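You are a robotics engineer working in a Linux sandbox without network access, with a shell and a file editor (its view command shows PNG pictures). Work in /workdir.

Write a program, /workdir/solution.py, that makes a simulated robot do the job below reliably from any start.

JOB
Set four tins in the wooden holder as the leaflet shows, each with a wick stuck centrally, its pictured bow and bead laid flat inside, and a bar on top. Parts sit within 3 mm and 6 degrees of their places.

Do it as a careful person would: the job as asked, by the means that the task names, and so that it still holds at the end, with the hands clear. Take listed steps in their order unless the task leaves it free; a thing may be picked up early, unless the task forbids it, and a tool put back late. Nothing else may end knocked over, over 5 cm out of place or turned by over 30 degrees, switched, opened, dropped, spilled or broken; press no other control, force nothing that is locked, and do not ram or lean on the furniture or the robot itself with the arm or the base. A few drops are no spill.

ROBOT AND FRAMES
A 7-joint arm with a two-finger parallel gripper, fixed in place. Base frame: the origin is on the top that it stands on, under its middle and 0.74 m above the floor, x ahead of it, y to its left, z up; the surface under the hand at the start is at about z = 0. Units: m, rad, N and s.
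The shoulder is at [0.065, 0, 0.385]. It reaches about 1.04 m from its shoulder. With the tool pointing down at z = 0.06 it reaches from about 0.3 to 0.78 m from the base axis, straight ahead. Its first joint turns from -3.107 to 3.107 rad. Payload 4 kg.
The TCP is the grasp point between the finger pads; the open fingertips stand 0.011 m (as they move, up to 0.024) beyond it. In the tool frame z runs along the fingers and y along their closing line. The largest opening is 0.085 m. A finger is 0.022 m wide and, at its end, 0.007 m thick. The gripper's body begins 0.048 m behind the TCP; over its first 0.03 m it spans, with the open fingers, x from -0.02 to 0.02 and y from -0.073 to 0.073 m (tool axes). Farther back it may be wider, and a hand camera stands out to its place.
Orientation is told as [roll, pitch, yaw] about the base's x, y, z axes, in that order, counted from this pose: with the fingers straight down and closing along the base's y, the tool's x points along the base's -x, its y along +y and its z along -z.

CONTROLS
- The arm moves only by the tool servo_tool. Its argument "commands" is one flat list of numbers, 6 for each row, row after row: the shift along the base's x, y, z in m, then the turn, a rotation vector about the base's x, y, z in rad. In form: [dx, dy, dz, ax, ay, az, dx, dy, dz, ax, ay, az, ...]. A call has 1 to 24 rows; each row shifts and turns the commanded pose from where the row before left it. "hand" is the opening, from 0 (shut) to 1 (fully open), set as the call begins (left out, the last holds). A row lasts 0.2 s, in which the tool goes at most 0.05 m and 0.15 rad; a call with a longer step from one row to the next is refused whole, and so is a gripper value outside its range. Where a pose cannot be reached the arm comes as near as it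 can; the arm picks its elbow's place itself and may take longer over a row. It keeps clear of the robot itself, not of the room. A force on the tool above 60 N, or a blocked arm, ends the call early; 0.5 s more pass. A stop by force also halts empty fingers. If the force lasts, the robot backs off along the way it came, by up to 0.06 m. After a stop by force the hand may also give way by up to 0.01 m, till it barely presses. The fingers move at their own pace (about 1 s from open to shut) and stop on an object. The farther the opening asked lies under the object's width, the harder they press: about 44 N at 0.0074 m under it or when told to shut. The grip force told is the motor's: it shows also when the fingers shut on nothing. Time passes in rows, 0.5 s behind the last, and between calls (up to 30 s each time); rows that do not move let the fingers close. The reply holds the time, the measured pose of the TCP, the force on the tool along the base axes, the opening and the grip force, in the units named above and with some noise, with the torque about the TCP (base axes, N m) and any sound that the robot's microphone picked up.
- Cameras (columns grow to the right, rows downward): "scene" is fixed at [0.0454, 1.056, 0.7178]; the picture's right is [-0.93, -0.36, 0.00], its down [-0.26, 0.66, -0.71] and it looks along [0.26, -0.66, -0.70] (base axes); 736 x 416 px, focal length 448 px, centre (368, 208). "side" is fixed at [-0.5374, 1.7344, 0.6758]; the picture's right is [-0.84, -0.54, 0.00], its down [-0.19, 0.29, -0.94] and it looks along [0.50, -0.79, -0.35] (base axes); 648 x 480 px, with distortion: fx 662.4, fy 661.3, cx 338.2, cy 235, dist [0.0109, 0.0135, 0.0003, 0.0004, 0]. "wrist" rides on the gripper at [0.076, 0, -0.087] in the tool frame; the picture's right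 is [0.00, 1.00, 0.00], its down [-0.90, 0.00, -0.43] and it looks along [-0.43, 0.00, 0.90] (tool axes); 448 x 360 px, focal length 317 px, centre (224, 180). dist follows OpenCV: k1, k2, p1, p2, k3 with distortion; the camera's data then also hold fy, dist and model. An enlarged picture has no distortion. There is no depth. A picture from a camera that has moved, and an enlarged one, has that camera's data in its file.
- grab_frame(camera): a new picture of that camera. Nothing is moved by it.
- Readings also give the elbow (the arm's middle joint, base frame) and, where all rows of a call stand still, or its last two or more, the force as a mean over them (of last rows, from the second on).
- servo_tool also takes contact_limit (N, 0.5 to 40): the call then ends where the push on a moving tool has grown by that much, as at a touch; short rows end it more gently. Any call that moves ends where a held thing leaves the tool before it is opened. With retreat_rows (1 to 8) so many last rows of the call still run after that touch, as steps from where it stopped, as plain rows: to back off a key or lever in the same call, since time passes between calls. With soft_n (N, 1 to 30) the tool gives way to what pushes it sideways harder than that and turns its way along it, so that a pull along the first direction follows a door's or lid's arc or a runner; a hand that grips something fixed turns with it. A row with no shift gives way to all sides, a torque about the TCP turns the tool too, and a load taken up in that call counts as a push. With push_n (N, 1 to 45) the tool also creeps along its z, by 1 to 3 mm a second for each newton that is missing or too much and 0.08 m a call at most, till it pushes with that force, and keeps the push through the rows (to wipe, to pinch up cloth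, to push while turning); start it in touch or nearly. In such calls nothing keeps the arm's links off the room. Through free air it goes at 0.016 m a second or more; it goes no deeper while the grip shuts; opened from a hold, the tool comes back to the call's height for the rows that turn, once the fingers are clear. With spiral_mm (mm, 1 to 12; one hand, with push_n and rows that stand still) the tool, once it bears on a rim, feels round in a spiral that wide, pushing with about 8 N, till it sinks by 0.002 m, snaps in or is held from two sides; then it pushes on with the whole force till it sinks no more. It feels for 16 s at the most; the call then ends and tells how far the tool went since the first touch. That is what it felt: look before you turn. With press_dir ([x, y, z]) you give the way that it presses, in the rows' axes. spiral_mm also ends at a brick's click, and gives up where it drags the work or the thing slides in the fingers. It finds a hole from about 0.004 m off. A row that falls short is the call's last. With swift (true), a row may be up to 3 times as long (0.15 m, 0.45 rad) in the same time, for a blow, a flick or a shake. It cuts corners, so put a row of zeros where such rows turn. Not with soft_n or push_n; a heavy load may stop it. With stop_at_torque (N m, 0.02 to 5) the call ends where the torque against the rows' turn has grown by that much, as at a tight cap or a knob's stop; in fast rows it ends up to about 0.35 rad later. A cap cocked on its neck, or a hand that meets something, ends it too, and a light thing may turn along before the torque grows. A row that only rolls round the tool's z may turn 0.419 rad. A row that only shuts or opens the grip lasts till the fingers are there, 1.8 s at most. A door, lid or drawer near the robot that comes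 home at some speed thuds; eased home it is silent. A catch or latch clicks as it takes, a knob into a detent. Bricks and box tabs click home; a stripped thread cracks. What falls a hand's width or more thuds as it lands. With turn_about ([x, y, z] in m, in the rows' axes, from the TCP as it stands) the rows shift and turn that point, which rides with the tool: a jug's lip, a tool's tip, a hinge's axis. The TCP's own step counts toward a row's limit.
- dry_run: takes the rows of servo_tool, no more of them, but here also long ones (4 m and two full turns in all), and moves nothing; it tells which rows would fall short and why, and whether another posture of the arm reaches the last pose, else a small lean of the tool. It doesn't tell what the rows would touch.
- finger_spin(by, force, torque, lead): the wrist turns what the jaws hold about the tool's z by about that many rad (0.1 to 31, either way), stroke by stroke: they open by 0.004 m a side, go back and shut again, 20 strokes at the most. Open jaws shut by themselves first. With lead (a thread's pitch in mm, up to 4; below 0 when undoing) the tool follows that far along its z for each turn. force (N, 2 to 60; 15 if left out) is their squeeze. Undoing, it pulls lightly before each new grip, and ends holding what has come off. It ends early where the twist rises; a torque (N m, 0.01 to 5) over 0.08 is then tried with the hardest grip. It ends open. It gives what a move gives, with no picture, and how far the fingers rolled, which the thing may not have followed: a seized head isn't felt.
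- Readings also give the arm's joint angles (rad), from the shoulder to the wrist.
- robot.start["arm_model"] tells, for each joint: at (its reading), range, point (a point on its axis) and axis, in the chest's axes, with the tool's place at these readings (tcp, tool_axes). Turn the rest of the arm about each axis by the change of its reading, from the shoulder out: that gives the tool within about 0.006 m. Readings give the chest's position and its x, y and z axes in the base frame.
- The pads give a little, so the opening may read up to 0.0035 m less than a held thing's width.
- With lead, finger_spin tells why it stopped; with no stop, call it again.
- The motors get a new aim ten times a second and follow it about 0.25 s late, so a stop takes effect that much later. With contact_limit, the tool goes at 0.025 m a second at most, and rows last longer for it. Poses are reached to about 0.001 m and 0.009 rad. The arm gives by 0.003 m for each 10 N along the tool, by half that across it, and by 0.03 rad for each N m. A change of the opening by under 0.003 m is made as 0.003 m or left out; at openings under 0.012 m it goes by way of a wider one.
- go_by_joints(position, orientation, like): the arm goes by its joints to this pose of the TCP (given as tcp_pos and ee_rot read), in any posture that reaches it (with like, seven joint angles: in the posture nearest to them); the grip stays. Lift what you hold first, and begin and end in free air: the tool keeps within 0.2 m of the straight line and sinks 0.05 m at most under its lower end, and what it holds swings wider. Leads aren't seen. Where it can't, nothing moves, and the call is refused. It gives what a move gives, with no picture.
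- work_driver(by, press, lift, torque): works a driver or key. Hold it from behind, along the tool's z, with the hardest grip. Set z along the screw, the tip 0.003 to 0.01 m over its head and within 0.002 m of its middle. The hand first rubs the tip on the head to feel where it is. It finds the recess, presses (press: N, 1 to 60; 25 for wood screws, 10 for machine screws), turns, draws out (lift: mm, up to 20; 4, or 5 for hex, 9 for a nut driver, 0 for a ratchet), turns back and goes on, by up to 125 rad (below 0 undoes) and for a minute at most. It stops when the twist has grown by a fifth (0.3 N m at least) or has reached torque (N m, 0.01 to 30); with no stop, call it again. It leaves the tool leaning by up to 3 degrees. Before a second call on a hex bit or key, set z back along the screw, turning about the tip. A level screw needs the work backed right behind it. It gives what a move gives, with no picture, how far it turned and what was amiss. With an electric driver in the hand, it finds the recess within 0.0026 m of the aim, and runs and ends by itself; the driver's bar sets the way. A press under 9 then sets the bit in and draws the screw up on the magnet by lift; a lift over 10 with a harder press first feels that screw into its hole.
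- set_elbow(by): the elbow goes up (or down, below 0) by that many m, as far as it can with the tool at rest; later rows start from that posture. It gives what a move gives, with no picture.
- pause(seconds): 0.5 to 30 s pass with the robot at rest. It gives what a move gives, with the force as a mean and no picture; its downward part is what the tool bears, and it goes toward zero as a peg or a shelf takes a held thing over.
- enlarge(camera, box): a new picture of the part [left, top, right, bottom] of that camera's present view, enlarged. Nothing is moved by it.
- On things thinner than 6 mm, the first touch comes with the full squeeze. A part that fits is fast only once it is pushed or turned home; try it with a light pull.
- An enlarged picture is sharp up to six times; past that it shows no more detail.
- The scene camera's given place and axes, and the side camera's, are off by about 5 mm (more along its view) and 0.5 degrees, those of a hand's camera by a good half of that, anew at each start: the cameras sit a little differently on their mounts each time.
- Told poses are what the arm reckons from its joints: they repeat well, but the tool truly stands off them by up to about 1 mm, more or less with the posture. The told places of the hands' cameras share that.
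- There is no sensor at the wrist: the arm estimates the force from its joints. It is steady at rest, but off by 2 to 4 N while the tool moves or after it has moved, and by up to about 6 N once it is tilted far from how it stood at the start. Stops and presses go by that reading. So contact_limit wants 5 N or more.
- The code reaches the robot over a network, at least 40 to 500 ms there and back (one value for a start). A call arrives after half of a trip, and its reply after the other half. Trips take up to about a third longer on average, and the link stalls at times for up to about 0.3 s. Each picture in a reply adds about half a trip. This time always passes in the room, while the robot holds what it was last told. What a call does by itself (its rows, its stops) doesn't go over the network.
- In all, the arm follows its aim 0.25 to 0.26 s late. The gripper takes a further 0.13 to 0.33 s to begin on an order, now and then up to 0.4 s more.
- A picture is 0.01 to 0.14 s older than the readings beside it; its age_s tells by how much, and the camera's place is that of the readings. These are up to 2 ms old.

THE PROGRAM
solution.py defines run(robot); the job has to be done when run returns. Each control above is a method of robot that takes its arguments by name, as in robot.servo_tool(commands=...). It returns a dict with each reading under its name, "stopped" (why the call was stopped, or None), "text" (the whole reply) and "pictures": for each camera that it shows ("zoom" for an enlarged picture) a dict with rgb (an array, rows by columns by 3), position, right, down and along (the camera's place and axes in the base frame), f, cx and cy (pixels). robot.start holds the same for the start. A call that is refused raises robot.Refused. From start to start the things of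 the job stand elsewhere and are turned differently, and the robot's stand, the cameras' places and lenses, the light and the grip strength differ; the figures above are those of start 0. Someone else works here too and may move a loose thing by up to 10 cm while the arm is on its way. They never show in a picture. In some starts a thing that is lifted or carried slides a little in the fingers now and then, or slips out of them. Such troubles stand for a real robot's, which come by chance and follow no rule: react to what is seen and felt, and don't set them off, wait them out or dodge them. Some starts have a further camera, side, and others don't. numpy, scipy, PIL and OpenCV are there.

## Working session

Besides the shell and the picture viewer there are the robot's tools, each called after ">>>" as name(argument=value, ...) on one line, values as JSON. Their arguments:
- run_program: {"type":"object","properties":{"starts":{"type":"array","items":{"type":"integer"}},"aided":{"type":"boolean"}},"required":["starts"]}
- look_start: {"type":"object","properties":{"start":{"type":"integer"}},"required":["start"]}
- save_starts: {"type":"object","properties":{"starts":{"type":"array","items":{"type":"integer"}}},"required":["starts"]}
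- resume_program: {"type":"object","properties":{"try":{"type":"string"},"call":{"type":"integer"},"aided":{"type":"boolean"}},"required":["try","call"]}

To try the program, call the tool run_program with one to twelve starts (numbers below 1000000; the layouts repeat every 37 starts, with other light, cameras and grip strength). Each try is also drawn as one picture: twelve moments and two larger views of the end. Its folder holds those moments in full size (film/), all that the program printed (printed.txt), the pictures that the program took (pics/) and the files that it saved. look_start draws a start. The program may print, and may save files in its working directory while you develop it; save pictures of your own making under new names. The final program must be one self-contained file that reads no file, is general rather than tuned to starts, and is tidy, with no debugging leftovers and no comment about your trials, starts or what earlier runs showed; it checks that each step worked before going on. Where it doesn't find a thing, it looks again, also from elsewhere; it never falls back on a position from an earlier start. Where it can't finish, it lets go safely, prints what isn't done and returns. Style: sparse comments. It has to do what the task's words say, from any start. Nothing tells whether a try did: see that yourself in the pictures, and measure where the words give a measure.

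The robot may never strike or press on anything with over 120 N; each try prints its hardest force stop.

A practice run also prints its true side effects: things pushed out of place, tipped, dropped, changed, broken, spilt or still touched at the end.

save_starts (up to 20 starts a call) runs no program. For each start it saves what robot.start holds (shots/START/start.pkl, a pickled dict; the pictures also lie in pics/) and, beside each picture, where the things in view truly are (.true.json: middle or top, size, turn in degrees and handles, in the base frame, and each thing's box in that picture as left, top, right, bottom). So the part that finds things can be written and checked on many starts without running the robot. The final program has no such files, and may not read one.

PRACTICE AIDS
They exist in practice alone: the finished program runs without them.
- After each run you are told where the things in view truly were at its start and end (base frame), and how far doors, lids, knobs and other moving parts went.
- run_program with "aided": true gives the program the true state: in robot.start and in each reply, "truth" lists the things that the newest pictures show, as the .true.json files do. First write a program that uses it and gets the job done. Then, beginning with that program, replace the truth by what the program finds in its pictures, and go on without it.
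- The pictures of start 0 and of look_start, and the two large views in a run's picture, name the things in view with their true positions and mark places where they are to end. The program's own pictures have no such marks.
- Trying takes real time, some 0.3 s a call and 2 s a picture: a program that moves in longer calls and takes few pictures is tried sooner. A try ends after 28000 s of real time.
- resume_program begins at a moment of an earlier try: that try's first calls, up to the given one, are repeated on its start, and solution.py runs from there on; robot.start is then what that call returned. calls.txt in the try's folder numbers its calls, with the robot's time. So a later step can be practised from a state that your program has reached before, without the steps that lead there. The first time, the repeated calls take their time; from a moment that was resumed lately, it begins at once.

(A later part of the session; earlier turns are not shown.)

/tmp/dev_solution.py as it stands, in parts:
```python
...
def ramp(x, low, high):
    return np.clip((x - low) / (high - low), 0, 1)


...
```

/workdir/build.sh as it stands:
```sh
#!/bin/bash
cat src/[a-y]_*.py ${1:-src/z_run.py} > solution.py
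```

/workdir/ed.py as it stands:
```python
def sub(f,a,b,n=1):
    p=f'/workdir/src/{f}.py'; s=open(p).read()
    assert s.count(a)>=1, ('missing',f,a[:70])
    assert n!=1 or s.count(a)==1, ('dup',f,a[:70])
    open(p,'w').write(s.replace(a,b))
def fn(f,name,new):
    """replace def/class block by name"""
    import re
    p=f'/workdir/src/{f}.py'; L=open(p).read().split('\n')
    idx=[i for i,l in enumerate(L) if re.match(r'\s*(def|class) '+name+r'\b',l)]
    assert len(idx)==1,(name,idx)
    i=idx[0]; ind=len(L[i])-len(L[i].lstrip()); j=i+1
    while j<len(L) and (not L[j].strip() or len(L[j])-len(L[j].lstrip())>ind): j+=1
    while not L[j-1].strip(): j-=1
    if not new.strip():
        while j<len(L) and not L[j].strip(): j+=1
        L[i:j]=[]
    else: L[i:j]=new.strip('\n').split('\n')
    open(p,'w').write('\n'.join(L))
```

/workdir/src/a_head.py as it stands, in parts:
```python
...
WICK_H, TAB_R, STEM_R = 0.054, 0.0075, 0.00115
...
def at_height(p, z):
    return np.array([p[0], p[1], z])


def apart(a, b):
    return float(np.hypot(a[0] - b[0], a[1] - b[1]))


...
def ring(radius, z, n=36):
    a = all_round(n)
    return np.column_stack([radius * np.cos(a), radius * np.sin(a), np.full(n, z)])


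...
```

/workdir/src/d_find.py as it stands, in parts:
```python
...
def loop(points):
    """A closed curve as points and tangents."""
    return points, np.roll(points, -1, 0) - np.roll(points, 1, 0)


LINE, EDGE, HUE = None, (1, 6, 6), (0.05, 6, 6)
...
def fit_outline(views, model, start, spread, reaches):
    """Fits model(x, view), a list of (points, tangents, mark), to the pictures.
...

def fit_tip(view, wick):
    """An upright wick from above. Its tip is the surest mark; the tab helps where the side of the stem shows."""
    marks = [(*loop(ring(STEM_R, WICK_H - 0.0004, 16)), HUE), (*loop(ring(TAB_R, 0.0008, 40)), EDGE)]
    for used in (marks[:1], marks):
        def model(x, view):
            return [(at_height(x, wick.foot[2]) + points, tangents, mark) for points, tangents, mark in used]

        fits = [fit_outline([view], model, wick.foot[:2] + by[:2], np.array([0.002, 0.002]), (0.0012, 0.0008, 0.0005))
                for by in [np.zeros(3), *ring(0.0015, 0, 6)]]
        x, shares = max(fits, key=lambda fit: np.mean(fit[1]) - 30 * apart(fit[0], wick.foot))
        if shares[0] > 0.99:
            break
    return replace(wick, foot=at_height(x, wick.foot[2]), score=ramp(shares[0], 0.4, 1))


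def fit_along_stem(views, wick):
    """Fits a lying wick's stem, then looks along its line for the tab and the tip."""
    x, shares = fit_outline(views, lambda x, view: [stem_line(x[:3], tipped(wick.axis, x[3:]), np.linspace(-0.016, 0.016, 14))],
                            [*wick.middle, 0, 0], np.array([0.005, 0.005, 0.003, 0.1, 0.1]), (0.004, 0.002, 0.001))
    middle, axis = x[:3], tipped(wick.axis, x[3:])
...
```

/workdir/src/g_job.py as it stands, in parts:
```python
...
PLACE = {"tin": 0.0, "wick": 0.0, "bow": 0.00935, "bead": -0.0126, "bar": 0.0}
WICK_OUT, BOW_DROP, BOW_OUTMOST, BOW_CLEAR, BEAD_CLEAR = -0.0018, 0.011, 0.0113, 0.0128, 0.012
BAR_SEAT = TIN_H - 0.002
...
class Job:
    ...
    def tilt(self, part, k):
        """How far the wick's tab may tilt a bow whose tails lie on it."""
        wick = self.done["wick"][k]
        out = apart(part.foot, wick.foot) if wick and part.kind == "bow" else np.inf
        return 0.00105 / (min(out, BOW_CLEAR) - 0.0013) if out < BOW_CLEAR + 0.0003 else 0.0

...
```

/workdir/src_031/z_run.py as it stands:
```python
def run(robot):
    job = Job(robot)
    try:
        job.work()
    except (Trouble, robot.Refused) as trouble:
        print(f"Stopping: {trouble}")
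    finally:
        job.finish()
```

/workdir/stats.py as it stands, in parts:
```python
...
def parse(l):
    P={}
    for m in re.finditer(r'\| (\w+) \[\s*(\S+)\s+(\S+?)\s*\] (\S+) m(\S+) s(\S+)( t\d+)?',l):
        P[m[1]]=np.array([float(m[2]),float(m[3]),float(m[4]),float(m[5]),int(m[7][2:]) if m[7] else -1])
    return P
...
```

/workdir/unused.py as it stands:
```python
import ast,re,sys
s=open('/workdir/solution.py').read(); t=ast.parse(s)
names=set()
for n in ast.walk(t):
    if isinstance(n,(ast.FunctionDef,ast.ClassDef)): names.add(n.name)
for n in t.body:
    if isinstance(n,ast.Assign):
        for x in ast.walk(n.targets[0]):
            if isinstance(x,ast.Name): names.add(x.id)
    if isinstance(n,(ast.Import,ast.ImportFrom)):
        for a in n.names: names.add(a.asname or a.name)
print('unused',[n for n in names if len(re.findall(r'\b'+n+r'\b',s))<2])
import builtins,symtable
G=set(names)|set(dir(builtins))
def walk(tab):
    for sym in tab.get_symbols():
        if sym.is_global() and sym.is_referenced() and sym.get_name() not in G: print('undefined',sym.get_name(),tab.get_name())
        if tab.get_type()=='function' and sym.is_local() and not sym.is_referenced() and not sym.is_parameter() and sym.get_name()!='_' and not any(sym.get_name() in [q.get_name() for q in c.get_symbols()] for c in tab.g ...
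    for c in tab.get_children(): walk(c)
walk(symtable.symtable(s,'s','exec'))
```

```bash
cd /workdir && cp -r src src_bak_108 && python - <<'E'
from ed import *
fn('d_find','fit_tip','''def fit_tip(view, wick):
    """An upright wick from above, halfway between its tip and its tab. The tip is the surer mark to find it by."""
    tip, tab = (*loop(ring(STEM_R, WICK_H - 0.0004, 16)), HUE), (*loop(ring(TAB_R, 0.0008, 40)), EDGE)

    def fit(marks, start):
        def model(x, view):
            return [(at_height(x, wick.foot[2]) + points, tangents, mark) for points, tangents, mark in marks]

        return fit_outline([view], model, start, np.array([0.002, 0.002]), (0.0012, 0.0008, 0.0005))

    for marks in ([tip], [tip, tab]):
        fits = [fit(marks, wick.foot[:2] + by[:2]) for by in [np.zeros(3), *ring(0.0015, 0, 6)]]
        x, shares = max(fits, key=lambda found: np.mean(found[1]) - 30 * apart(found[0], wick.foot))
        if shares[0] > 0.99:
            break
    below, tab_shares = fit([tab], x)
    x = (x + below) / 2 if tab_shares[0] > 0.8 else x
    return replace(wick, foot=at_height(x, wick.foot[2]), score=ramp(shares[0], 0.4, 1))
''')
sub('g_job','-0.0018, 0.011, 0.0113, 0.0128, 0.012','-0.0018, 0.011, 0.0113, 0.0127, 0.0121')
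sub('g_job','0.00105 / (min(out, BOW_CLEAR) - 0.0013)','0.00105 / (min(out, BOW_CLEAR) - 0.0012)')
E
grep -n "def fit_tip" -B3 -A24 src/d_find.py; ./build.sh; python tabs2.py; python unused.py | head -20
```

```text
369-    return replace(wick, foot=x[:3], axis=axis, yaw=heading(axis) if wick.lying else wick.yaw, score=np.prod(shares))
370-
371-
372:def fit_tip(view, wick):
373-    """An upright wick from above, halfway between its tip and its tab. The tip is the surer mark to find it by."""
374-    tip, tab = (*loop(ring(STEM_R, WICK_H - 0.0004, 16)), HUE), (*loop(ring(TAB_R, 0.0008, 40)), EDGE)
375-
376-    def fit(marks, start):
377-        def model(x, view):
378-            return [(at_height(x, wick.foot[2]) + points, tangents, mark) for points, tangents, mark in marks]
379-
380-        return fit_outline([view], model, start, np.array([0.002, 0.002]), (0.0012, 0.0008, 0.0005))
381-
382-    for marks in ([tip], [tip, tab]):
383-        fits = [fit(marks, wick.foot[:2] + by[:2]) for by in [np.zeros(3), *ring(0.0015, 0, 6)]]
384-        x, shares = max(fits, key=lambda found: np.mean(found[1]) - 30 * apart(found[0], wick.foot))
385-        if shares[0] > 0.99:
386-            break
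387-    below, tab_shares = fit([tab], x)
388-    x = (x + below) / 2 if tab_shares[0] > 0.8 else x
389-    return replace(wick, foot=at_height(x, wick.foot[2]), score=ramp(shares[0], 0.4, 1))
390-
391-
392-def fit_along_stem(views, wick):
393-    """Fits a lying wick's stem, then looks along its line for the tab and the tip."""
394-    x, shares = fit_outline(views, lambda x, view: [stem_line(x[:3], tipped(wick.axis, x[3:]), np.linspace(-0.016, 0.016, 14))],
395-                            [*wick.middle, 0, 0], np.array([0.005, 0.005, 0.003, 0.1, 0.1]), (0.004, 0.002, 0.001))
396-    middle, axis = x[:3], tipped(wick.axis, x[3:])
2 50 full tab-tip mean [0.07 0.04] sd [0.09 0.08] max [0.26 0.16] share [0.91 0.96 1.  ]
2 50 sides tab-tip mean [0.06 0.05] sd [0.14 0.08] max [0.4  0.18] share [0.82 0.93 1.  ]
2 50 hidden tab-tip mean [0.07 0.04] sd [0.09 0.08] max [0.26 0.16] share [0.91 0.96 1.  ]
3 108 full tab-tip mean [0.14 0.05] sd [0.12 0.12] max [0.5  0.45] share [0.95 0.96 1.  ]
3 108 sides tab-tip mean [0.07 0.07] sd [0.2  0.15] max [0.64 0.52] share [0.9  0.93 1.  ]
3 108 hidden tab-tip mean [0.23 0.02] sd [0.15 0.12] max [0.81 0.45] share [0.93 0.95 1.  ]
4 42 full tab-tip mean [0.03 0.05] sd [0.14 0.14] max [0.55 0.27] share [0.85 0.88 0.94]
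4 42 sides tab-tip mean [0.11 0.06] sd [0.15 0.15] max [0.47 0.31] share [0.9  0.94 1.  ]
4 42 hidden tab-tip mean [0.26 0.03] sd [0.25 0.17] max [0.67 0.3 ] share [0.84 0.93 1.  ]
change with bow: median [-0.1   0.   -0.03  0.03 -0.08  0.04  0.11  0.01] sd [0.27 0.23 0.27 0.2  0.32 0.21 0.27 0.21] 35
unused ['put_tin', 'put_bead', 'run', 'put_bar', 'put_bow', 'put_wick']
undefined side top
undefined x top
undefined y top
undefined z top
undefined a top
undefined b top
undefined c top
unused local yaws spot_bars
unused local lines spot_standing_wicks
unused local depths spot_rods
unused local relief spot_rods
unused local decoys spot_rods
unused local a bar_edges
unused local face bar_edges
unused local w sharp_picture
unused local y sharp_picture
unused local k feel_level
unused local misgiving plan
unused local height park
```

```bash
cd /workdir && cat src/b_hand.py src/z_run.py
```

```text
# ---------------------------------------------------------------- the hand and the arm

CAMERA_AT, CAMERA_TILT = np.array([0.076, 0.0, -0.0857]), 0.445
CAMERA_AXES = np.array([[0, 1, 0], [-np.cos(CAMERA_TILT), 0, -np.sin(CAMERA_TILT)],
                        [-np.sin(CAMERA_TILT), 0, np.cos(CAMERA_TILT)]])
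SHOULDER, WRIST_TO_TCP, WRIST_R = np.array([0.06, 0.0, 0.385]), 0.3095, 0.065
FULL_GAP, PAD_HALF = 0.085, 0.011


@dataclass
class Pose:
    """The TCP and the tool's axes (columns: camera side, closing line, fingers)."""
    p: np.ndarray
    axes: np.ndarray

    def out(self, local):
        return self.p + np.asarray(local) @ self.axes.T

    def into(self, points):
        return (np.asarray(points) - self.p) @ self.axes

    def moved(self, shift):
        return Pose(self.p + shift, self.axes)

    def above(self, z):
        return self.moved(max(0.0, z - self.p[2]) * UP)

    def backed(self, distance):
        return self.moved(-distance * self.axes[:, 2])

    @property
    def wrist(self):
        return self.p - WRIST_TO_TCP * self.axes[:, 2] - SHOULDER

    @property
    def tilt(self):
        axis = np.cross(UP, -self.axes[:, 2])
        return axis / max(np.linalg.norm(axis), 1e-9) * np.arccos(np.clip(-self.axes[2, 2], -1, 1))

    @property
    def twist(self):
        """How far the camera is turned from pointing away from the robot."""
        return wrap(heading(turn(-self.tilt) @ self.axes[:, 0]) - heading(self.wrist))


def tool_axes(side, lean=0.0, toward=0.0):
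    """The camera to the heading `side`, the top of the hand leaning to the heading `toward`."""
    upright = np.column_stack([unit(side), unit(side - np.pi / 2), -UP])
    return turn(lean * np.cross(UP, unit(toward))) @ upright


def tip_reach(gap):
    """How far the fingertips stand beyond the TCP."""
    return np.sqrt(0.0575 ** 2 - (gap / 2 - 0.0055) ** 2) - 0.033


def finger_boxes(gap):
    tip, y = tip_reach(gap), gap / 2
    one = [((-PAD_HALF, y, tip - 0.04), (PAD_HALF, y + 0.0075, tip)),
           ((-0.008, y, tip - 0.03), (0.008, y + 0.0135, tip - 0.008)),
           ((-0.0195, 0.9 * y, tip - 0.06), (0.0195, y + 0.03, tip - 0.032))]
    other = [((low[0], -high[1], low[2]), (high[0], -low[1], high[2])) for low, high in one]
    return one + other


def body_boxes(gap):
    half = 0.058 + 0.18 * gap
    return [((-0.022, -half, -0.085), (0.022, half, -0.045)),
            ((-0.046, -0.046, -0.35), (0.046, 0.046, -0.07)),
            ((0.03, -0.025, -0.125), (0.105, 0.025, -0.068)),
            ((0.03, -0.047, -0.21), (0.085, 0.047, -0.15)),
            ((-0.065, -0.025, -0.135), (-0.03, 0.025, -0.078))]


def lowest(pose, boxes):
    return min(pose.out(corners(low, high))[:, 2].min() for low, high in boxes)


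def camera_pose(target, distance, side, slant):
    """The pose from which the camera looks at a target; with slant 0 it looks straight down."""
    axes = tool_axes(side, CAMERA_TILT + slant, side + np.pi)
    return Pose(target - axes @ (distance * CAMERA_AXES[2] + CAMERA_AT), axes)


def arm_slopes(pose):
    """How far the upper arm and the forearm lean from upright, with the elbow up."""
    upper, fore, span = 0.4207, 0.3144, np.linalg.norm(pose.wrist)
    at_shoulder, at_wrist = (np.arccos(np.clip((a ** 2 + span ** 2 - b ** 2) / (2 * a * span), -1, 1))
                             for a, b in ((upper, fore), (fore, upper)))
    return np.arccos(pose.wrist[2] / span) + np.array([-at_shoulder, at_wrist])


def wrist_bend(pose):
    """The fingers' direction along the forearm, below it and beside it."""
    slope, out = arm_slopes(pose)[1], unit(heading(pose.wrist))
    forearm, beside = np.sin(slope) * out + np.cos(slope) * UP, np.cross(UP, out)
    return np.array([forearm, np.cross(beside, forearm), beside]) @ pose.axes[:, 2]


def within_reach(pose):
    wrist = pose.wrist
    return (np.linalg.norm(wrist) < 0.725 and np.hypot(*wrist[:2]) > 0.252 and abs(pose.twist) < 2.75
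            and wrist_bend(pose)[0] > np.cos(1.95))


def sweep(start, twist, goal, steps=1):
    """Poses from start to goal that go round the robot and spare the last joint its stop, so many to a row."""
    a, b = start.wrist, goal.wrist
    swing = wrap(heading(b) - heading(a))
    size = max(np.linalg.norm(goal.p - start.p) / 0.035, np.linalg.norm(b - a) / 0.04, abs(swing) / 0.1,
               np.hypot(goal.twist - twist + swing, np.linalg.norm(goal.tilt - start.tilt)) / 0.12)
    poses = []
    for s in np.linspace(0, 1, steps * (int(size) + 1) + 1)[1:]:
        bearing = heading(a) + s * swing
        axes = turn(start.tilt + s * (goal.tilt - start.tilt)) @ tool_axes(bearing + twist + s * (goal.twist - twist))
        out = (1 - s) * np.hypot(*a[:2]) + s * np.hypot(*b[:2])
        p = SHOULDER + out * unit(bearing) + WRIST_TO_TCP * axes[:, 2]
        poses.append(Pose(at_height(p, start.p[2] + s * (goal.p[2] - start.p[2])), axes))
    return poses


def line(start, goal, step=0.03):
    spin = Rotation.from_matrix(goal.axes @ start.axes.T).as_rotvec()
    n = int(max(np.linalg.norm(goal.p - start.p) / step, np.linalg.norm(spin) / 0.12)) + 1
    return [Pose(start.p + (goal.p - start.p) * k / n, turn(spin * k / n) @ start.axes) for k in range(1, n + 1)]


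def rows_of(start, poses):
    rows = []
    for a, b in zip([start] + poses, poses):
        for c in line(a, b, 0.048):
            rows.append([*(c.p - a.p), *Rotation.from_matrix(c.axes @ a.axes.T).as_rotvec()])
            a = c
    return rows


class Arm:
    def __init__(self, robot):
        self.robot, self.level = robot, 0.0
        self.note(robot.start)

    def note(self, reply):
        self.reply, self.gap = reply, reply["finger_gap"]
        axes = Rotation.from_euler("xyz", reply["ee_rot"]).as_matrix() @ np.diag([-1.0, 1.0, -1.0])
        self.pose = Pose(np.array(reply["tcp_pos"]) - self.level * UP, axes)
        self.force = np.array(reply["wrist_force"], float)
        return reply["stopped"]

    @property
    def twist(self):
        q = self.reply["joint angles"]
        wound = q[6] + q[4] * np.cos(q[5])
        return wound + wrap(self.pose.twist - wound)

    def send(self, rows, **options):
        """Runs the rows, as far as the arm can follow them; tells why they were stopped, or None."""
        for batch in (np.array(rows[k:k + 24], float) for k in range(0, len(rows), 24)):
            goal = self.pose.p + batch[:, :3].sum(0)
            stopped = self.note(self.robot.servo_tool(commands=batch.ravel().tolist(), **options))
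            if stopped or np.linalg.norm(goal - self.pose.p) > 0.02:
                return stopped
        return None

    def at(self, goal, distance, angle):
        return np.linalg.norm(self.pose.p - goal.p) < distance and np.linalg.norm(self.pose.axes - goal.axes) < 1.41 * angle

    def follow(self, poses, **options):
        return self.send(rows_of(self.pose, poses) + [[0.0] * 6], **options)

    def shift(self, by, step=0.02, **options):
        n = int(np.linalg.norm(by) / step) + 1
        return self.send([[*(np.asarray(by) / n), 0.0, 0.0, 0.0]] * n, **options)

    def rest(self, rows=2):
        return self.send([[0.0] * 6] * rows)

    def open_to(self, gap):
        return self.send([[0.0] * 6], hand=float(np.clip(gap / FULL_GAP, 0, 1)))

    def settle(self, goal):
        """Works off what is left between the TCP and its goal."""
        for _ in range(3):
            miss = goal.p - self.pose.p
            if np.linalg.norm(miss) < 0.0007:
                break
            stopped = self.shift(0.5 * miss)
            if stopped:
                return stopped
        return None

    def glide(self, goal, way):
        """Creeps up to a goal along a level way: the joints stick and jump, least so when they go on slowly."""
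        by = (goal.p - self.pose.p) @ way
        for _ in range(8):
            stopped = by > 0 and self.shift(by * way, 0.00012)
            if stopped or (goal.p - self.pose.p) @ way < 0.00033:
                return stopped
            by = 0.0002
        return None

    def wound(self, roll=1.3):
        """Whether the upper arm or the forearm has rolled over, so that joints come near their stops."""
        q = self.reply["joint angles"]
        return q[1] < 0 or abs(q[2]) > roll or abs(q[4]) > 1.9

    def unwind(self):
        """Rolls the arm back into its plain posture; the tool swings out a little and returns to its pose."""
        (upper, fore), (along, below, _) = arm_slopes(self.pose), wrist_bend(self.pose)
        like = [heading(self.pose.wrist), upper, 0.0, fore - upper, 0.0, np.arctan2(below, along), wrap(self.twist)]
        try:
            return self.note(self.robot.go_by_joints(position=list(self.reply["tcp_pos"]), orientation=list(self.reply["ee_rot"]),
                                                     like=[float(x) for x in like]))
        except self.robot.Refused:
            return None

    def raise_elbow(self):
        aside = (np.array(self.reply["elbow"]) - SHOULDER) @ unit(heading(self.pose.wrist) + np.pi / 2)
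        if abs(aside) > 0.1:
            try:
                self.note(self.robot.set_elbow(by=0.1))
            except self.robot.Refused:
                pass

    def can_follow(self, poses):
        keep = sorted(set(np.linspace(0, len(poses) - 1, 12).round().astype(int)))
        poses = [self.pose] + [poses[k] for k in keep]
        rows = [[*(b.p - a.p), *Rotation.from_matrix(b.axes @ a.axes.T).as_rotvec()] for a, b in zip(poses, poses[1:])]
        try:
            return "fall short" not in self.robot.dry_run(commands=[float(x) for row in rows for x in row])["text"]
        except self.robot.Refused:
            return False


def run(robot):
    job = Job(robot)
    try:
        job.get_bearings()
        job.work()
    except (Trouble, robot.Refused) as trouble:
        print(f"Stopping: {trouble}")
    finally:
        job.finish()
```

```bash
cd /workdir && ./build.sh exp/dev.py && echo "LIMIT=2100" >> solution.py && python -c "import ast;ast.parse(open('solution.py').read())" && df -h . | tail -1
```

```text
/dev/vda        252G   39G   43G  48% /
```

>>> run_program(starts=[26,27,28,29,30,31])

```text
start 26: the program ran to its end; ended at 2365 s after 2013 calls; force stops 0; side effects: none; picture: runs/109_start26/film.png
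truly, at the start (base frame, m): unwicked tin middle [0.086, 0.564, 0.013], turned -171.0 degrees; tabbed wick middle [0.301, 0.067, 0.01], turned 11.0 degrees; puffy black bow middle [0.34, 0.248, 0.008], turned -84.0 degrees; large yellow bead middle [0.295, 0.205, 0.011], turned -94.0 degrees; wick bar middle [0.397, 0.52, 0.006], turned -81.0 degrees; unwicked tin middle [0.333, 0.641, 0.013], turned 134.0 degrees; tabbed wick middle [0.41, 0.313, 0.027], turned 6.0 degrees; puffy red bow middle [0.256, 0.253, 0.008], turned -109.0 degrees; large green bead middle [0.378, 0.199, 0.011], turned -94.0 degrees; wick bar middle [0.435, 0.395, 0.006], turned 138.0 degrees; unwicked tin middle [0.209, 0.574, 0.013], turned 170.0 degrees; tabbed wick middle [0.206, 0.085, 0.027], turned 170.0 degrees; puffy blue bow middle [0.382, 0.245, 0.008], turned -94.0 degrees; large pink bead middle [0.253, 0.208, 0.011], turned -94.0 degrees; wick bar middle [0.452, 0.487, 0.006], turned -72.0 degrees; unwicked tin middle [0.516, 0.676, 0.013], turned 95.0 degrees
truly, at the end (base frame, m): unwicked tin middle [0.332, 0.443, 0.019], turned 158.0 degrees; tabbed wick middle [0.237, 0.356, 0.035], turned 10.0 degrees; puffy black bow middle [0.344, 0.443, 0.013], turned -91.0 degrees; large yellow bead middle [0.317, 0.442, 0.016], turned -143.0 degrees; wick bar middle [0.238, 0.443, 0.035], turned -90.0 degrees; unwicked tin middle [0.332, 0.357, 0.019], turned 143.0 degrees; tabbed wick middle [0.238, 0.442, 0.035], turned 57.0 degrees; puffy red bow middle [0.344, 0.357, 0.013], turned -89.0 degrees; large green bead middle [0.318, 0.356, 0.016], turned -124.0 degrees; wick bar middle [0.331, 0.357, 0.035], turned -90.0 degrees; unwicked tin middle [0.239, 0.443, 0.019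], turned 173.0 degrees; tabbed wick middle [0.33, 0.356, 0.035], turned -65.0 degrees; puffy blue bow middle [0.251, 0.443, 0.013], turned -89.0 degrees; large pink bead middle [0.225, 0.442, 0.016], turned -141.0 degrees; wick bar middle [0.238, 0.356, 0.035], turned -90.0 degrees; unwicked tin middle [0.239, 0.357, 0.019], turned 96.0 degrees
bow 3: the wick is not in its place
All four tins are ready.
real 1168

start 27: the program ran to its end; ended at 2916 s after 2465 calls; force stops 0; side effects: none; picture: runs/109_start27/film.png
truly, at the start (base frame, m): unwicked tin middle [0.3, 0.002, 0.013], turned -155.0 degrees; tabbed wick middle [0.079, -0.259, 0.033], turned -134.0 degrees; puffy black bow middle [0.195, -0.254, 0.008], turned -170.0 degrees; large yellow bead middle [0.149, -0.211, 0.011], turned 180.0 degrees; wick bar middle [0.69, -0.264, 0.006], turned -56.0 degrees; unwicked tin middle [0.643, -0.179, 0.013], turned 9.0 degrees; tabbed wick middle [0.042, -0.36, 0.027], turned -21.0 degrees; puffy red bow middle [0.196, -0.17, 0.008], turned 165.0 degrees; wick bar middle [0.548, -0.396, 0.006], turned -159.0 degrees; unwicked tin middle [0.403, -0.018, 0.013], turned 22.0 degrees; puffy blue bow middle [0.195, -0.296, 0.008], turned 180.0 degrees; large pink bead middle [0.15, -0.169, 0.011], turned 180.0 degrees; wick bar middle [0.617, -0.402, 0.006], turned -81.0 degrees; unwicked tin middle [0.599, -0.286, 0.013], turned -107.0 degrees; tabbed wick middle [0.244, -0.14, 0.027], turned -107.0 degrees; puffy purple bow middle [0.196, -0.212, 0.008], turned -160.0 degrees
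truly, at the end (base frame, m): unwicked tin middle [0.307, -0.19, 0.019], turned 174.0 degrees; tabbed wick middle [0.392, -0.28, 0.035], turned -44.0 degrees; puffy black bow middle [0.392, -0.293, 0.013], turned 179.0 degrees; wick bar middle [0.69, -0.264, 0.006], turned -56.0 degrees; unwicked tin middle [0.392, -0.282, 0.019], turned -22.0 degrees; tabbed wick middle [0.393, -0.188, 0.035], turned 65.0 degrees; puffy red bow middle [0.308, -0.294, 0.013], turned 178.0 degrees; wick bar middle [0.548, -0.396, 0.006], turned -159.0 degrees; unwicked tin middle [0.307, -0.282, 0.019], turned -23.0 degrees; tabbed wick middle [0.307, -0.188, 0.035], turned 84.0 degrees; puffy blue bow middle [0.391, -0.201, 0.013], turned 180.0 degrees; large pink bead middle [0.447, -0.164, 0.007], turned -166.0 degrees; wick bar middle [0.617, -0.402, 0.006], turned -81.0 degrees; unwicked tin middle [0.392, -0.19, 0.019], turned -110.0 degrees; tabbed wick middle [0.307, -0.28, 0.035], turned -84.0 degrees; puffy purple bow middle [0.307, -0.201, 0.013], turned 179.0 degrees
bow 3: the arm was stopped: stopped in row 2: the held thing left the tool; the commanded pose is now the measured one
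bow 3: the grip on a bow failed
bead 1: the arm was stopped: stopped in row 9: the held thing left the tool; the commanded pose is now the measured one
bead 1: the grip on a bead failed
bead 1: the arm was stopped: stopped in row 3: the held thing left the tool; the commanded pose is now the measured one
bead 1: the bead slipped out
bead 1: the arm was stopped: stopped in row 3: the held thing left the tool; the commanded pose is now the measured one
bead 1: the arm was stopped: stopped in row 3: the held thing left the tool; the commanded pose is now the measured one
bead 1: the grip on a bead failed
bead 1: the grip on a bead failed
bead 1: the arm was stopped: stopped in row 3: the held thing left the tool; the commanded pose is now the measured one
Stopping: bead 1 could not be put in
Not done: bead 1, bead 2, bead 3, bead 4, bar 1, bar 2, bar 3, bar 4
real 1460

start 28: the program ran to its end; ended at 1956 s after 1568 calls; force stops 0; side effects: none; picture: runs/109_start28/film.png
truly, at the start (base frame, m): unwicked tin middle [0.292, 0.599, 0.013], turned -143.0 degrees; tabbed wick middle [0.155, 0.471, 0.027], turned -168.0 degrees; puffy black bow middle [0.3, 0.303, 0.008], turned -84.0 degrees; large yellow bead middle [0.254, 0.261, 0.011], turned -94.0 degrees; wick bar middle [0.367, 0.753, 0.006], turned -106.0 degrees; unwicked tin middle [0.156, 0.581, 0.013], turned 71.0 degrees; tabbed wick middle [0.15, 0.422, 0.027], turned -170.0 degrees; puffy red bow middle [0.216, 0.31, 0.008], turned -109.0 degrees; large green bead middle [0.338, 0.254, 0.011], turned -94.0 degrees; wick bar middle [0.417, 0.567, 0.006], turned -45.0 degrees; unwicked tin middle [0.125, 0.69, 0.013], turned -76.0 degrees; tabbed wick middle [0.402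, 0.436, 0.027], turned -151.0 degrees; puffy blue bow middle [0.342, 0.3, 0.008], turned -94.0 degrees; large pink bead middle [0.212, 0.264, 0.011], turned -94.0 degrees; wick bar middle [0.428, 0.362, 0.006], turned 70.0 degrees; unwicked tin middle [0.495, 0.735, 0.013], turned 110.0 degrees
truly, at the end (base frame, m): unwicked tin middle [0.332, 0.408, 0.019], turned -159.0 degrees; tabbed wick middle [0.239, 0.492, 0.035], turned -143.0 degrees; puffy black bow middle [0.344, 0.493, 0.013], turned -87.0 degrees; large yellow bead middle [0.318, 0.492, 0.016], turned -139.0 degrees; wick bar middle [0.239, 0.407, 0.035], turned -90.0 degrees; unwicked tin middle [0.332, 0.493, 0.019], turned 59.0 degrees; tabbed wick middle [0.33, 0.408, 0.035], turned -154.0 degrees; puffy red bow middle [0.343, 0.408, 0.013], turned -89.0 degrees; large green bead middle [0.318, 0.408, 0.016], turned -141.0 degrees; wick bar middle [0.331, 0.492, 0.035], turned -89.0 degrees; unwicked tin middle [0.24, 0.493, 0.019], turned -91.0 degrees; tabbed wick middle [0.33, 0.492, 0.035], turned -106.0 degrees; puffy blue bow middle [0.252, 0.493, 0.013], turned -89.0 degrees; large pink bead middle [0.225, 0.493, 0.016], turned -142.0 degrees; wick bar middle [0.239, 0.493, 0.035], turned 91.0 degrees; unwicked tin middle [0.24, 0.407, 0.019], turned -100.0 degrees
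bar 4: the grip on a bar failed
All four tins are ready.
real 946

start 29: the program ran to its end; ended at 3062 s after 2016 calls; force stops 0; side effects: none; picture: runs/109_start29/film.png
truly, at the start (base frame, m): unwicked tin middle [0.42, 0.683, 0.013], turned -178.0 degrees; tabbed wick middle [0.123, 0.363, 0.027], turned -142.0 degrees; puffy black bow middle [0.251, 0.297, 0.008], turned -80.0 degrees; large yellow bead middle [0.209, 0.251, 0.011], turned -90.0 degrees; wick bar middle [0.36, 0.582, 0.006], turned 106.0 degrees; unwicked tin middle [0.091, 0.58, 0.013], turned 34.0 degrees; tabbed wick middle [0.221, 0.339, 0.027], turned -172.0 degrees; puffy red bow middle [0.167, 0.297, 0.008], turned -105.0 degrees; large green bead middle [0.293, 0.251, 0.011], turned -90.0 degrees; wick bar middle [0.242, 0.772, 0.006], turned -110.0 degrees; unwicked tin middle [0.285, 0.565, 0.013], turned -27.0 degrees; tabbed wick middle [0.242, 0.124, 0.027], turned -19.0 degrees; puffy blue bow middle [0.293, 0.297, 0.008], turned -90.0 degrees; large pink bead middle [0.167, 0.251, 0.011], turned -90.0 degrees; wick bar middle [0.376, 0.313, 0.006], turned -57.0 degrees; unwicked tin middle [0.188, 0.592, 0.013], turned -3.0 degrees
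truly, at the end (base frame, m): unwicked tin middle [0.189, 0.407, 0.019], turned -120.0 degrees; tabbed wick middle [0.28, 0.407, 0.035], turned -59.0 degrees; puffy black bow middle [0.294, 0.494, 0.013], turned -87.0 degrees; large yellow bead middle [0.267, 0.493, 0.016], turned -131.0 degrees; wick bar middle [0.28, 0.494, 0.035], turned 91.0 degrees; unwicked tin middle [0.281, 0.493, 0.019], turned 12.0 degrees; tabbed wick middle [0.28, 0.494, 0.035], turned -162.0 degrees; puffy red bow middle [0.294, 0.407, 0.013], turned -90.0 degrees; large green bead middle [0.267, 0.407, 0.016], turned -139.0 degrees; wick bar middle [0.188, 0.406, 0.035], turned -90.0 degrees; unwicked tin middle [0.282, 0.407, 0.019], turned -50.0 degrees; tabbed wick middle [0.187, 0.407, 0.035], turned 38.0 degrees; puffy blue bow middle [0.202, 0.494, 0.013], turned -92.0 degrees; large pink bead middle [0.176, 0.494, 0.016], turned -116.0 degrees; wick bar middle [0.28, 0.408, 0.035], turned -90.0 degrees; unwicked tin middle [0.19, 0.494, 0.019], turned -3.0 degrees
All four tins are ready.
real 1347

start 30: the program ran to its end; ended at 2756 s after 2424 calls; force stops 0; side effects: none; picture: runs/109_start30/film.png
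truly, at the start (base frame, m): unwicked tin middle [0.29, 0.646, 0.013], turned -84.0 degrees; tabbed wick middle [0.349, 0.126, 0.027], turned 157.0 degrees; puffy black bow middle [0.316, 0.312, 0.008], turned -81.0 degrees; large yellow bead middle [0.273, 0.267, 0.011], turned -91.0 degrees; wick bar middle [0.204, 0.622, 0.006], turned 6.0 degrees; unwicked tin middle [0.142, 0.46, 0.013], turned -32.0 degrees; tabbed wick middle [0.147, 0.283, 0.027], turned -39.0 degrees; puffy red bow middle [0.232, 0.313, 0.008], turned -106.0 degrees; large green bead middle [0.357, 0.266, 0.011], turned -91.0 degrees; wick bar middle [0.397, 0.432, 0.006], turned -72.0 degrees; unwicked tin middle [0.074, 0.663, 0.013], turned -51.0 degrees; tabbed wick middle [0.278, 0.132, 0.027], turned -80.0 degrees; puffy blue bow middle [0.358, 0.312, 0.008], turned -91.0 degrees; large pink bead middle [0.231, 0.267, 0.011], turned -91.0 degrees; wick bar middle [0.318, 0.731, 0.006], turned 124.0 degrees; unwicked tin middle [0.375, 0.636, 0.013], turned -7.0 degrees
truly, at the end (base frame, m): unwicked tin middle [0.332, 0.493, 0.019], turned -98.0 degrees; tabbed wick middle [0.238, 0.494, 0.035], turned -153.0 degrees; puffy black bow middle [0.343, 0.493, 0.013], turned -88.0 degrees; large yellow bead middle [0.318, 0.493, 0.016], turned -149.0 degrees; wick bar middle [0.238, 0.494, 0.035], turned 90.0 degrees; unwicked tin middle [0.331, 0.407, 0.019], turned -1.0 degrees; tabbed wick middle [0.33, 0.494, 0.035], turned -23.0 degrees; puffy red bow middle [0.343, 0.406, 0.013], turned -90.0 degrees; large green bead middle [0.317, 0.406, 0.016], turned 70.0 degrees; wick bar middle [0.33, 0.407, 0.035], turned -90.0 degrees; unwicked tin middle [0.24, 0.493, 0.019],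 turned -70.0 degrees; tabbed wick middle [0.238, 0.407, 0.035], turned -20.0 degrees; puffy blue bow middle [0.252, 0.493, 0.013], turned -90.0 degrees; large pink bead middle [0.226, 0.493, 0.016], turned -147.0 degrees; wick bar middle [0.33, 0.494, 0.035], turned 91.0 degrees; unwicked tin middle [0.239, 0.407, 0.019], turned 18.0 degrees
tin 2: the grip on a tin failed
bow 3: the grip on a bead failed
bow 3: a bead is not where it was
bow 3: a bead is not where it was
bar 4: a bar is out of reach
bar 4: a bar is out of reach
bar 4: a bar is out of reach
bar 4: a bar is out of reach
bar 4: a bar is out of reach
bar 4: a bar is out of reach
bar 4: a bar is out of reach
bar 4: a bar is out of reach
bar 4: a bar is out of reach
Stopping: bar 4 could not be put in
Not done: bar 4
real 1504

start 31: the program ran to its end; ended at 2296 s after 1867 calls; force stops 0; side effects: none; picture: runs/109_start31/film.png
truly, at the start (base frame, m): unwicked tin middle [0.465, 0.353, 0.013], turned 149.0 degrees; tabbed wick middle [0.468, 0.181, 0.015], turned 132.0 degrees; puffy black bow middle [0.494, 0.067, 0.008], turned -125.0 degrees; large yellow bead middle [0.431, 0.065, 0.011], turned -135.0 degrees; wick bar middle [0.637, 0.533, 0.006], turned -53.0 degrees; unwicked tin middle [0.607, 0.4, 0.013], turned -99.0 degrees; tabbed wick middle [0.544, -0.01, 0.027], turned 16.0 degrees; puffy red bow middle [0.434, 0.127, 0.008], turned -150.0 degrees; large green bead middle [0.491, 0.006, 0.011], turned -135.0 degrees; wick bar middle [0.706, 0.295, 0.006], turned 93.0 degrees; unwicked tin middle [0.735, 0.391, 0.013], turned -151.0 degrees; tabbed wick middle [0.587, 0.002, 0.004], turned -138.0 degrees; puffy blue bow middle [0.524, 0.038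, 0.008], turned -135.0 degrees; large pink bead middle [0.402, 0.095, 0.011], turned -135.0 degrees; wick bar middle [0.863, 0.258, 0.006], turned 98.0 degrees; unwicked tin middle [0.716, 0.101, 0.013], turned 27.0 degrees
truly, at the end (base frame, m): unwicked tin middle [0.589, 0.25, 0.019], turned 125.0 degrees; tabbed wick middle [0.528, 0.19, 0.035], turned -115.0 degrees; puffy black bow middle [0.663, 0.176, 0.013], turned -135.0 degrees; large yellow bead middle [0.645, 0.195, 0.016], turned 170.0 degrees; wick bar middle [0.655, 0.186, 0.035], turned -134.0 degrees; unwicked tin middle [0.654, 0.185, 0.019], turned -115.0 degrees; tabbed wick middle [0.588, 0.251, 0.035], turned 72.0 degrees; puffy red bow middle [0.602, 0.116, 0.013], turned -136.0 degrees; large green bead middle [0.584, 0.134, 0.016], turned 135.0 degrees; wick bar middle [0.589, 0.251, 0.035], turned 44.0 degrees; unwicked tin middle [0.528, 0.188, 0.019], turned 121.0 degrees; tabbed wick middle [0.592, 0.125, 0.035], turned 85.0 degrees; puffy blue bow middle [0.598, 0.242, 0.013], turned -135.0 degrees; large pink bead middle [0.579, 0.259, 0.016], turned 179.0 degrees; wick bar middle [0.592, 0.125, 0.035], turned -135.0 degrees; unwicked tin middle [0.593, 0.124, 0.019], turned 27.0 degrees
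All four tins are ready.
real 1070
```

```bash
cd /workdir && ./summ 109 | cut -c1-600; grep -n "bead 1" runs/109_start27/log.txt | cut -c1-60
```

```text
== 109_start26
T p T p T p p T drag0 secure0 Tt drag1 secure1 Tt drag2 secure2 Tt drag2 secure2 Ft [bow 3: the wick is not in its place] withdraw2('wick', p tip_ou2 withdraw2('tin', T withdraw2('wick',) F secure2 press_2 Tt p p push2 push2 drag2 secure2 Ft secure2 press_2 Tt drag2 secure2 Tt drag2 secure2 Tt withdraw3('bead',) p centre3 drag3 secure3 Tt [All four tins are ready.] [real 1168] 
0 | tin m0.17 | wick m0.82 | bow 1.5 m0.89 | bead m0.69 | bar -0.3 m0.59
1 | tin m0.22 | wick m0.68 | bow -0.8 m0.85 | bead m0.73 | bar -0.3 m0.38
2 | tin m0.11 | wick m0.58 | bow 1.4 m0.91 | bead m0.34 | bar m0.42
3 | tin m0.16 | wick m0.83 | bow 1.0 m0.78 | bead m0.34 | bar 0.1 m0.71
== 109_start27
T T centre1 p T p T p [bow 3: the arm was stopped: stopped in r] [bow 3: the grip on a bow failed] push2 push2 p p withdraw0('bead',) p centre0 withdraw0('bead',) p drag0 secure0 Tt withdraw0('bead',) p [bead 1: the arm was stopped: stopped in ] centre0 drag0 secure0 Tt [bead 1: the grip on a bead failed] [bead 1: the arm was stopped: stopped in ] [bead 1: the bead slipped out] [bead 1: the arm was stopped: stopped in ] [bead 1: the arm was stopped: stopped in ] centre0 drag0 secure0 Tt [bead 1: the grip on a bead failed] [bead 1: the grip on a bead failed] [bead 1: the arm was stopped: stoppe
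0 | tin m0.19 | wick m0.81 | bow 0.4 m0.77
0 | tin m0.26 | wick m0.82 | bow -0.3 m0.86
0 | tin m0.27 | wick m0.82 | bow -0.2 m0.89
0 | tin m0.25 | wick m0.76 | bow -0.2 m0.87
== 109_start28
p T centre0 T T T withdraw0('bead',) p drag0 secure0 Ft secure0 press_0 Ft tip_ou0 secure0 press_0 Tt withdraw0('tin', withdraw0('wick',) T centre0 withdraw1('bead',) p [bar 4: the grip on a bar failed] p [All four tins are ready.] [real 946] 
0 | tin m0.21 | wick m0.66 | bow 1.1 m0.90 | bead m0.91 | bar 0.8 m0.60
1 | tin m0.20 | wick m0.60 | bow 2.5 m0.96 | bead m0.43 | bar 0.9 m0.41
2 | tin m0.09 | wick m0.56 | bow 0.5 m0.90 | bead m0.53 | bar 0.2 m0.43
3 | tin m0.15 | wick m0.50 | bow 0.5 m0.89 | bead m0.25 | bar 0.4 m0.38
== 109_start29
T T centre1 T centre2 withdraw2('wick',) F secure2 press_2 Tt p T centre2 drag2 secure2 Tt drag2 secure2 Tt drag2 secure2 Tt drag2 secure2 Tt secure2 Ft secure2 press_2 Tt withdraw2('bow',) tip_ou2 withdraw2('tin', secure2 Tt p p centre2 centre3 drag3 secure3 Tt withdraw1('bead',) p push1 withdraw1('bead',) p centre1 drag1 secure1 Ft secure1 press_1 Ft secure1 press_1 Tt drag1 secure1 Tt p [All four tins are ready.] [real 1347] 
0 | tin m0.22 | wick m0.56 | bow -1.6 m0.93 | bead m0.42 | bar -0.5 m0.51
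1 | tin m0.11 | wick m0.68 | bow 3.0 m0.99 | bead m0.51 | bar 1.1 m0.60
2 | tin m0.01 | wick m0.71 | bow -0.4 m0.89 | bead m0.54 | bar 0.1 m0.61
3 | tin m0.14 | wick m0.97 | bow -0.9 m0.77 | bead m0.78 | bar m0.64
== 109_start30
[tin 2: the grip on a tin failed] T T T centre2 T drag0 secure0 Tt drag0 secure0 Tt drag2 secure2 Tt withdraw2('bead',) [bow 3: the grip on a bead failed] [bow 3: a bead is not where it was] [bow 3: a bead is not where it was] withdraw2('bead',) p centre2 drag2 secure2 Tt p p rake-bar [bar 4: a bar is out of reach] rake-bar [bar 4: a bar is out of reach] rake-bar [bar 4: a bar is out of reach] rake-bar [bar 4: a bar is out of reach] rake-bar [bar 4: a bar is out of reach] rake-bar [bar 4: a bar is out of reach] rake-bar [bar 4: a bar is out of reach] rake-bar [bar 4: a bar is out of reach] rak
3 | tin m0.23 | wick m0.81 | bow 1.6 m0.91 | bead m0.65
3 | tin m0.21 | wick m0.67 | bow 1.6 m0.95 | bead m0.64
3 | tin m0.22 | wick m0.88 | bow 1.6 m0.91 | bead m0.67
3 | tin m0.21 | wick m0.81 | bow 1.6 m0.91 | bead m0.64
== 109_start31
F secure0 press_0 Ft secure0 press_0 Tt withdraw0('wick',) F secure0 press_0 Ft secure0 press_0 Ft secure0 press_0 Ft secure0 press_0 Ft withdraw0('wick', F secure0 press_0 Tt T p p T p p T centre0 drag0 secure0 Ft secure0 press_0 Tt drag0 secure0 Tt withdraw0('bead',) p drag0 secure0 Tt drag0 secure0 Tt withdraw2('bead',) p p p p [All four tins are ready.] [real 1070] 
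0 | tin m0.09 | wick m0.55 | bow -0.3 m0.95 | bead m0.37 | bar -0.4 m0.61
1 | tin m0.16 | wick m0.64 | bow -0.3 m0.86 | bead m0.35 | bar 0.9 m0.57
2 | tin m0.11 | wick m0.61 | bow -0.6 m0.88 | bead m0.54 | bar 0.3 m0.59
3 | tin m0.18 | wick m0.66 | bow 0.4 m0.94 | bead m0.40 | bar 0.1 m0.61
364:!! bead 1: the arm was stopped: stopped in row 9: the he
408:!! bead 1: the grip on a bead failed
428:!! bead 1: the arm was stopped: stopped in row 3: the he
448:!! bead 1: the bead slipped out
468:!! bead 1: the arm was stopped: stopped in row 3: the he
489:!! bead 1: the arm was stopped: stopped in row 3: the he
528:!! bead 1: the grip on a bead failed
548:!! bead 1: the grip on a bead failed
569:!! bead 1: the arm was stopped: stopped in row 3: the he
570:!! Stopping: bead 1 could not be put in
571:!! Not done: bead 1, bead 2, bead 3, bead 4, bar 1, bar 
```

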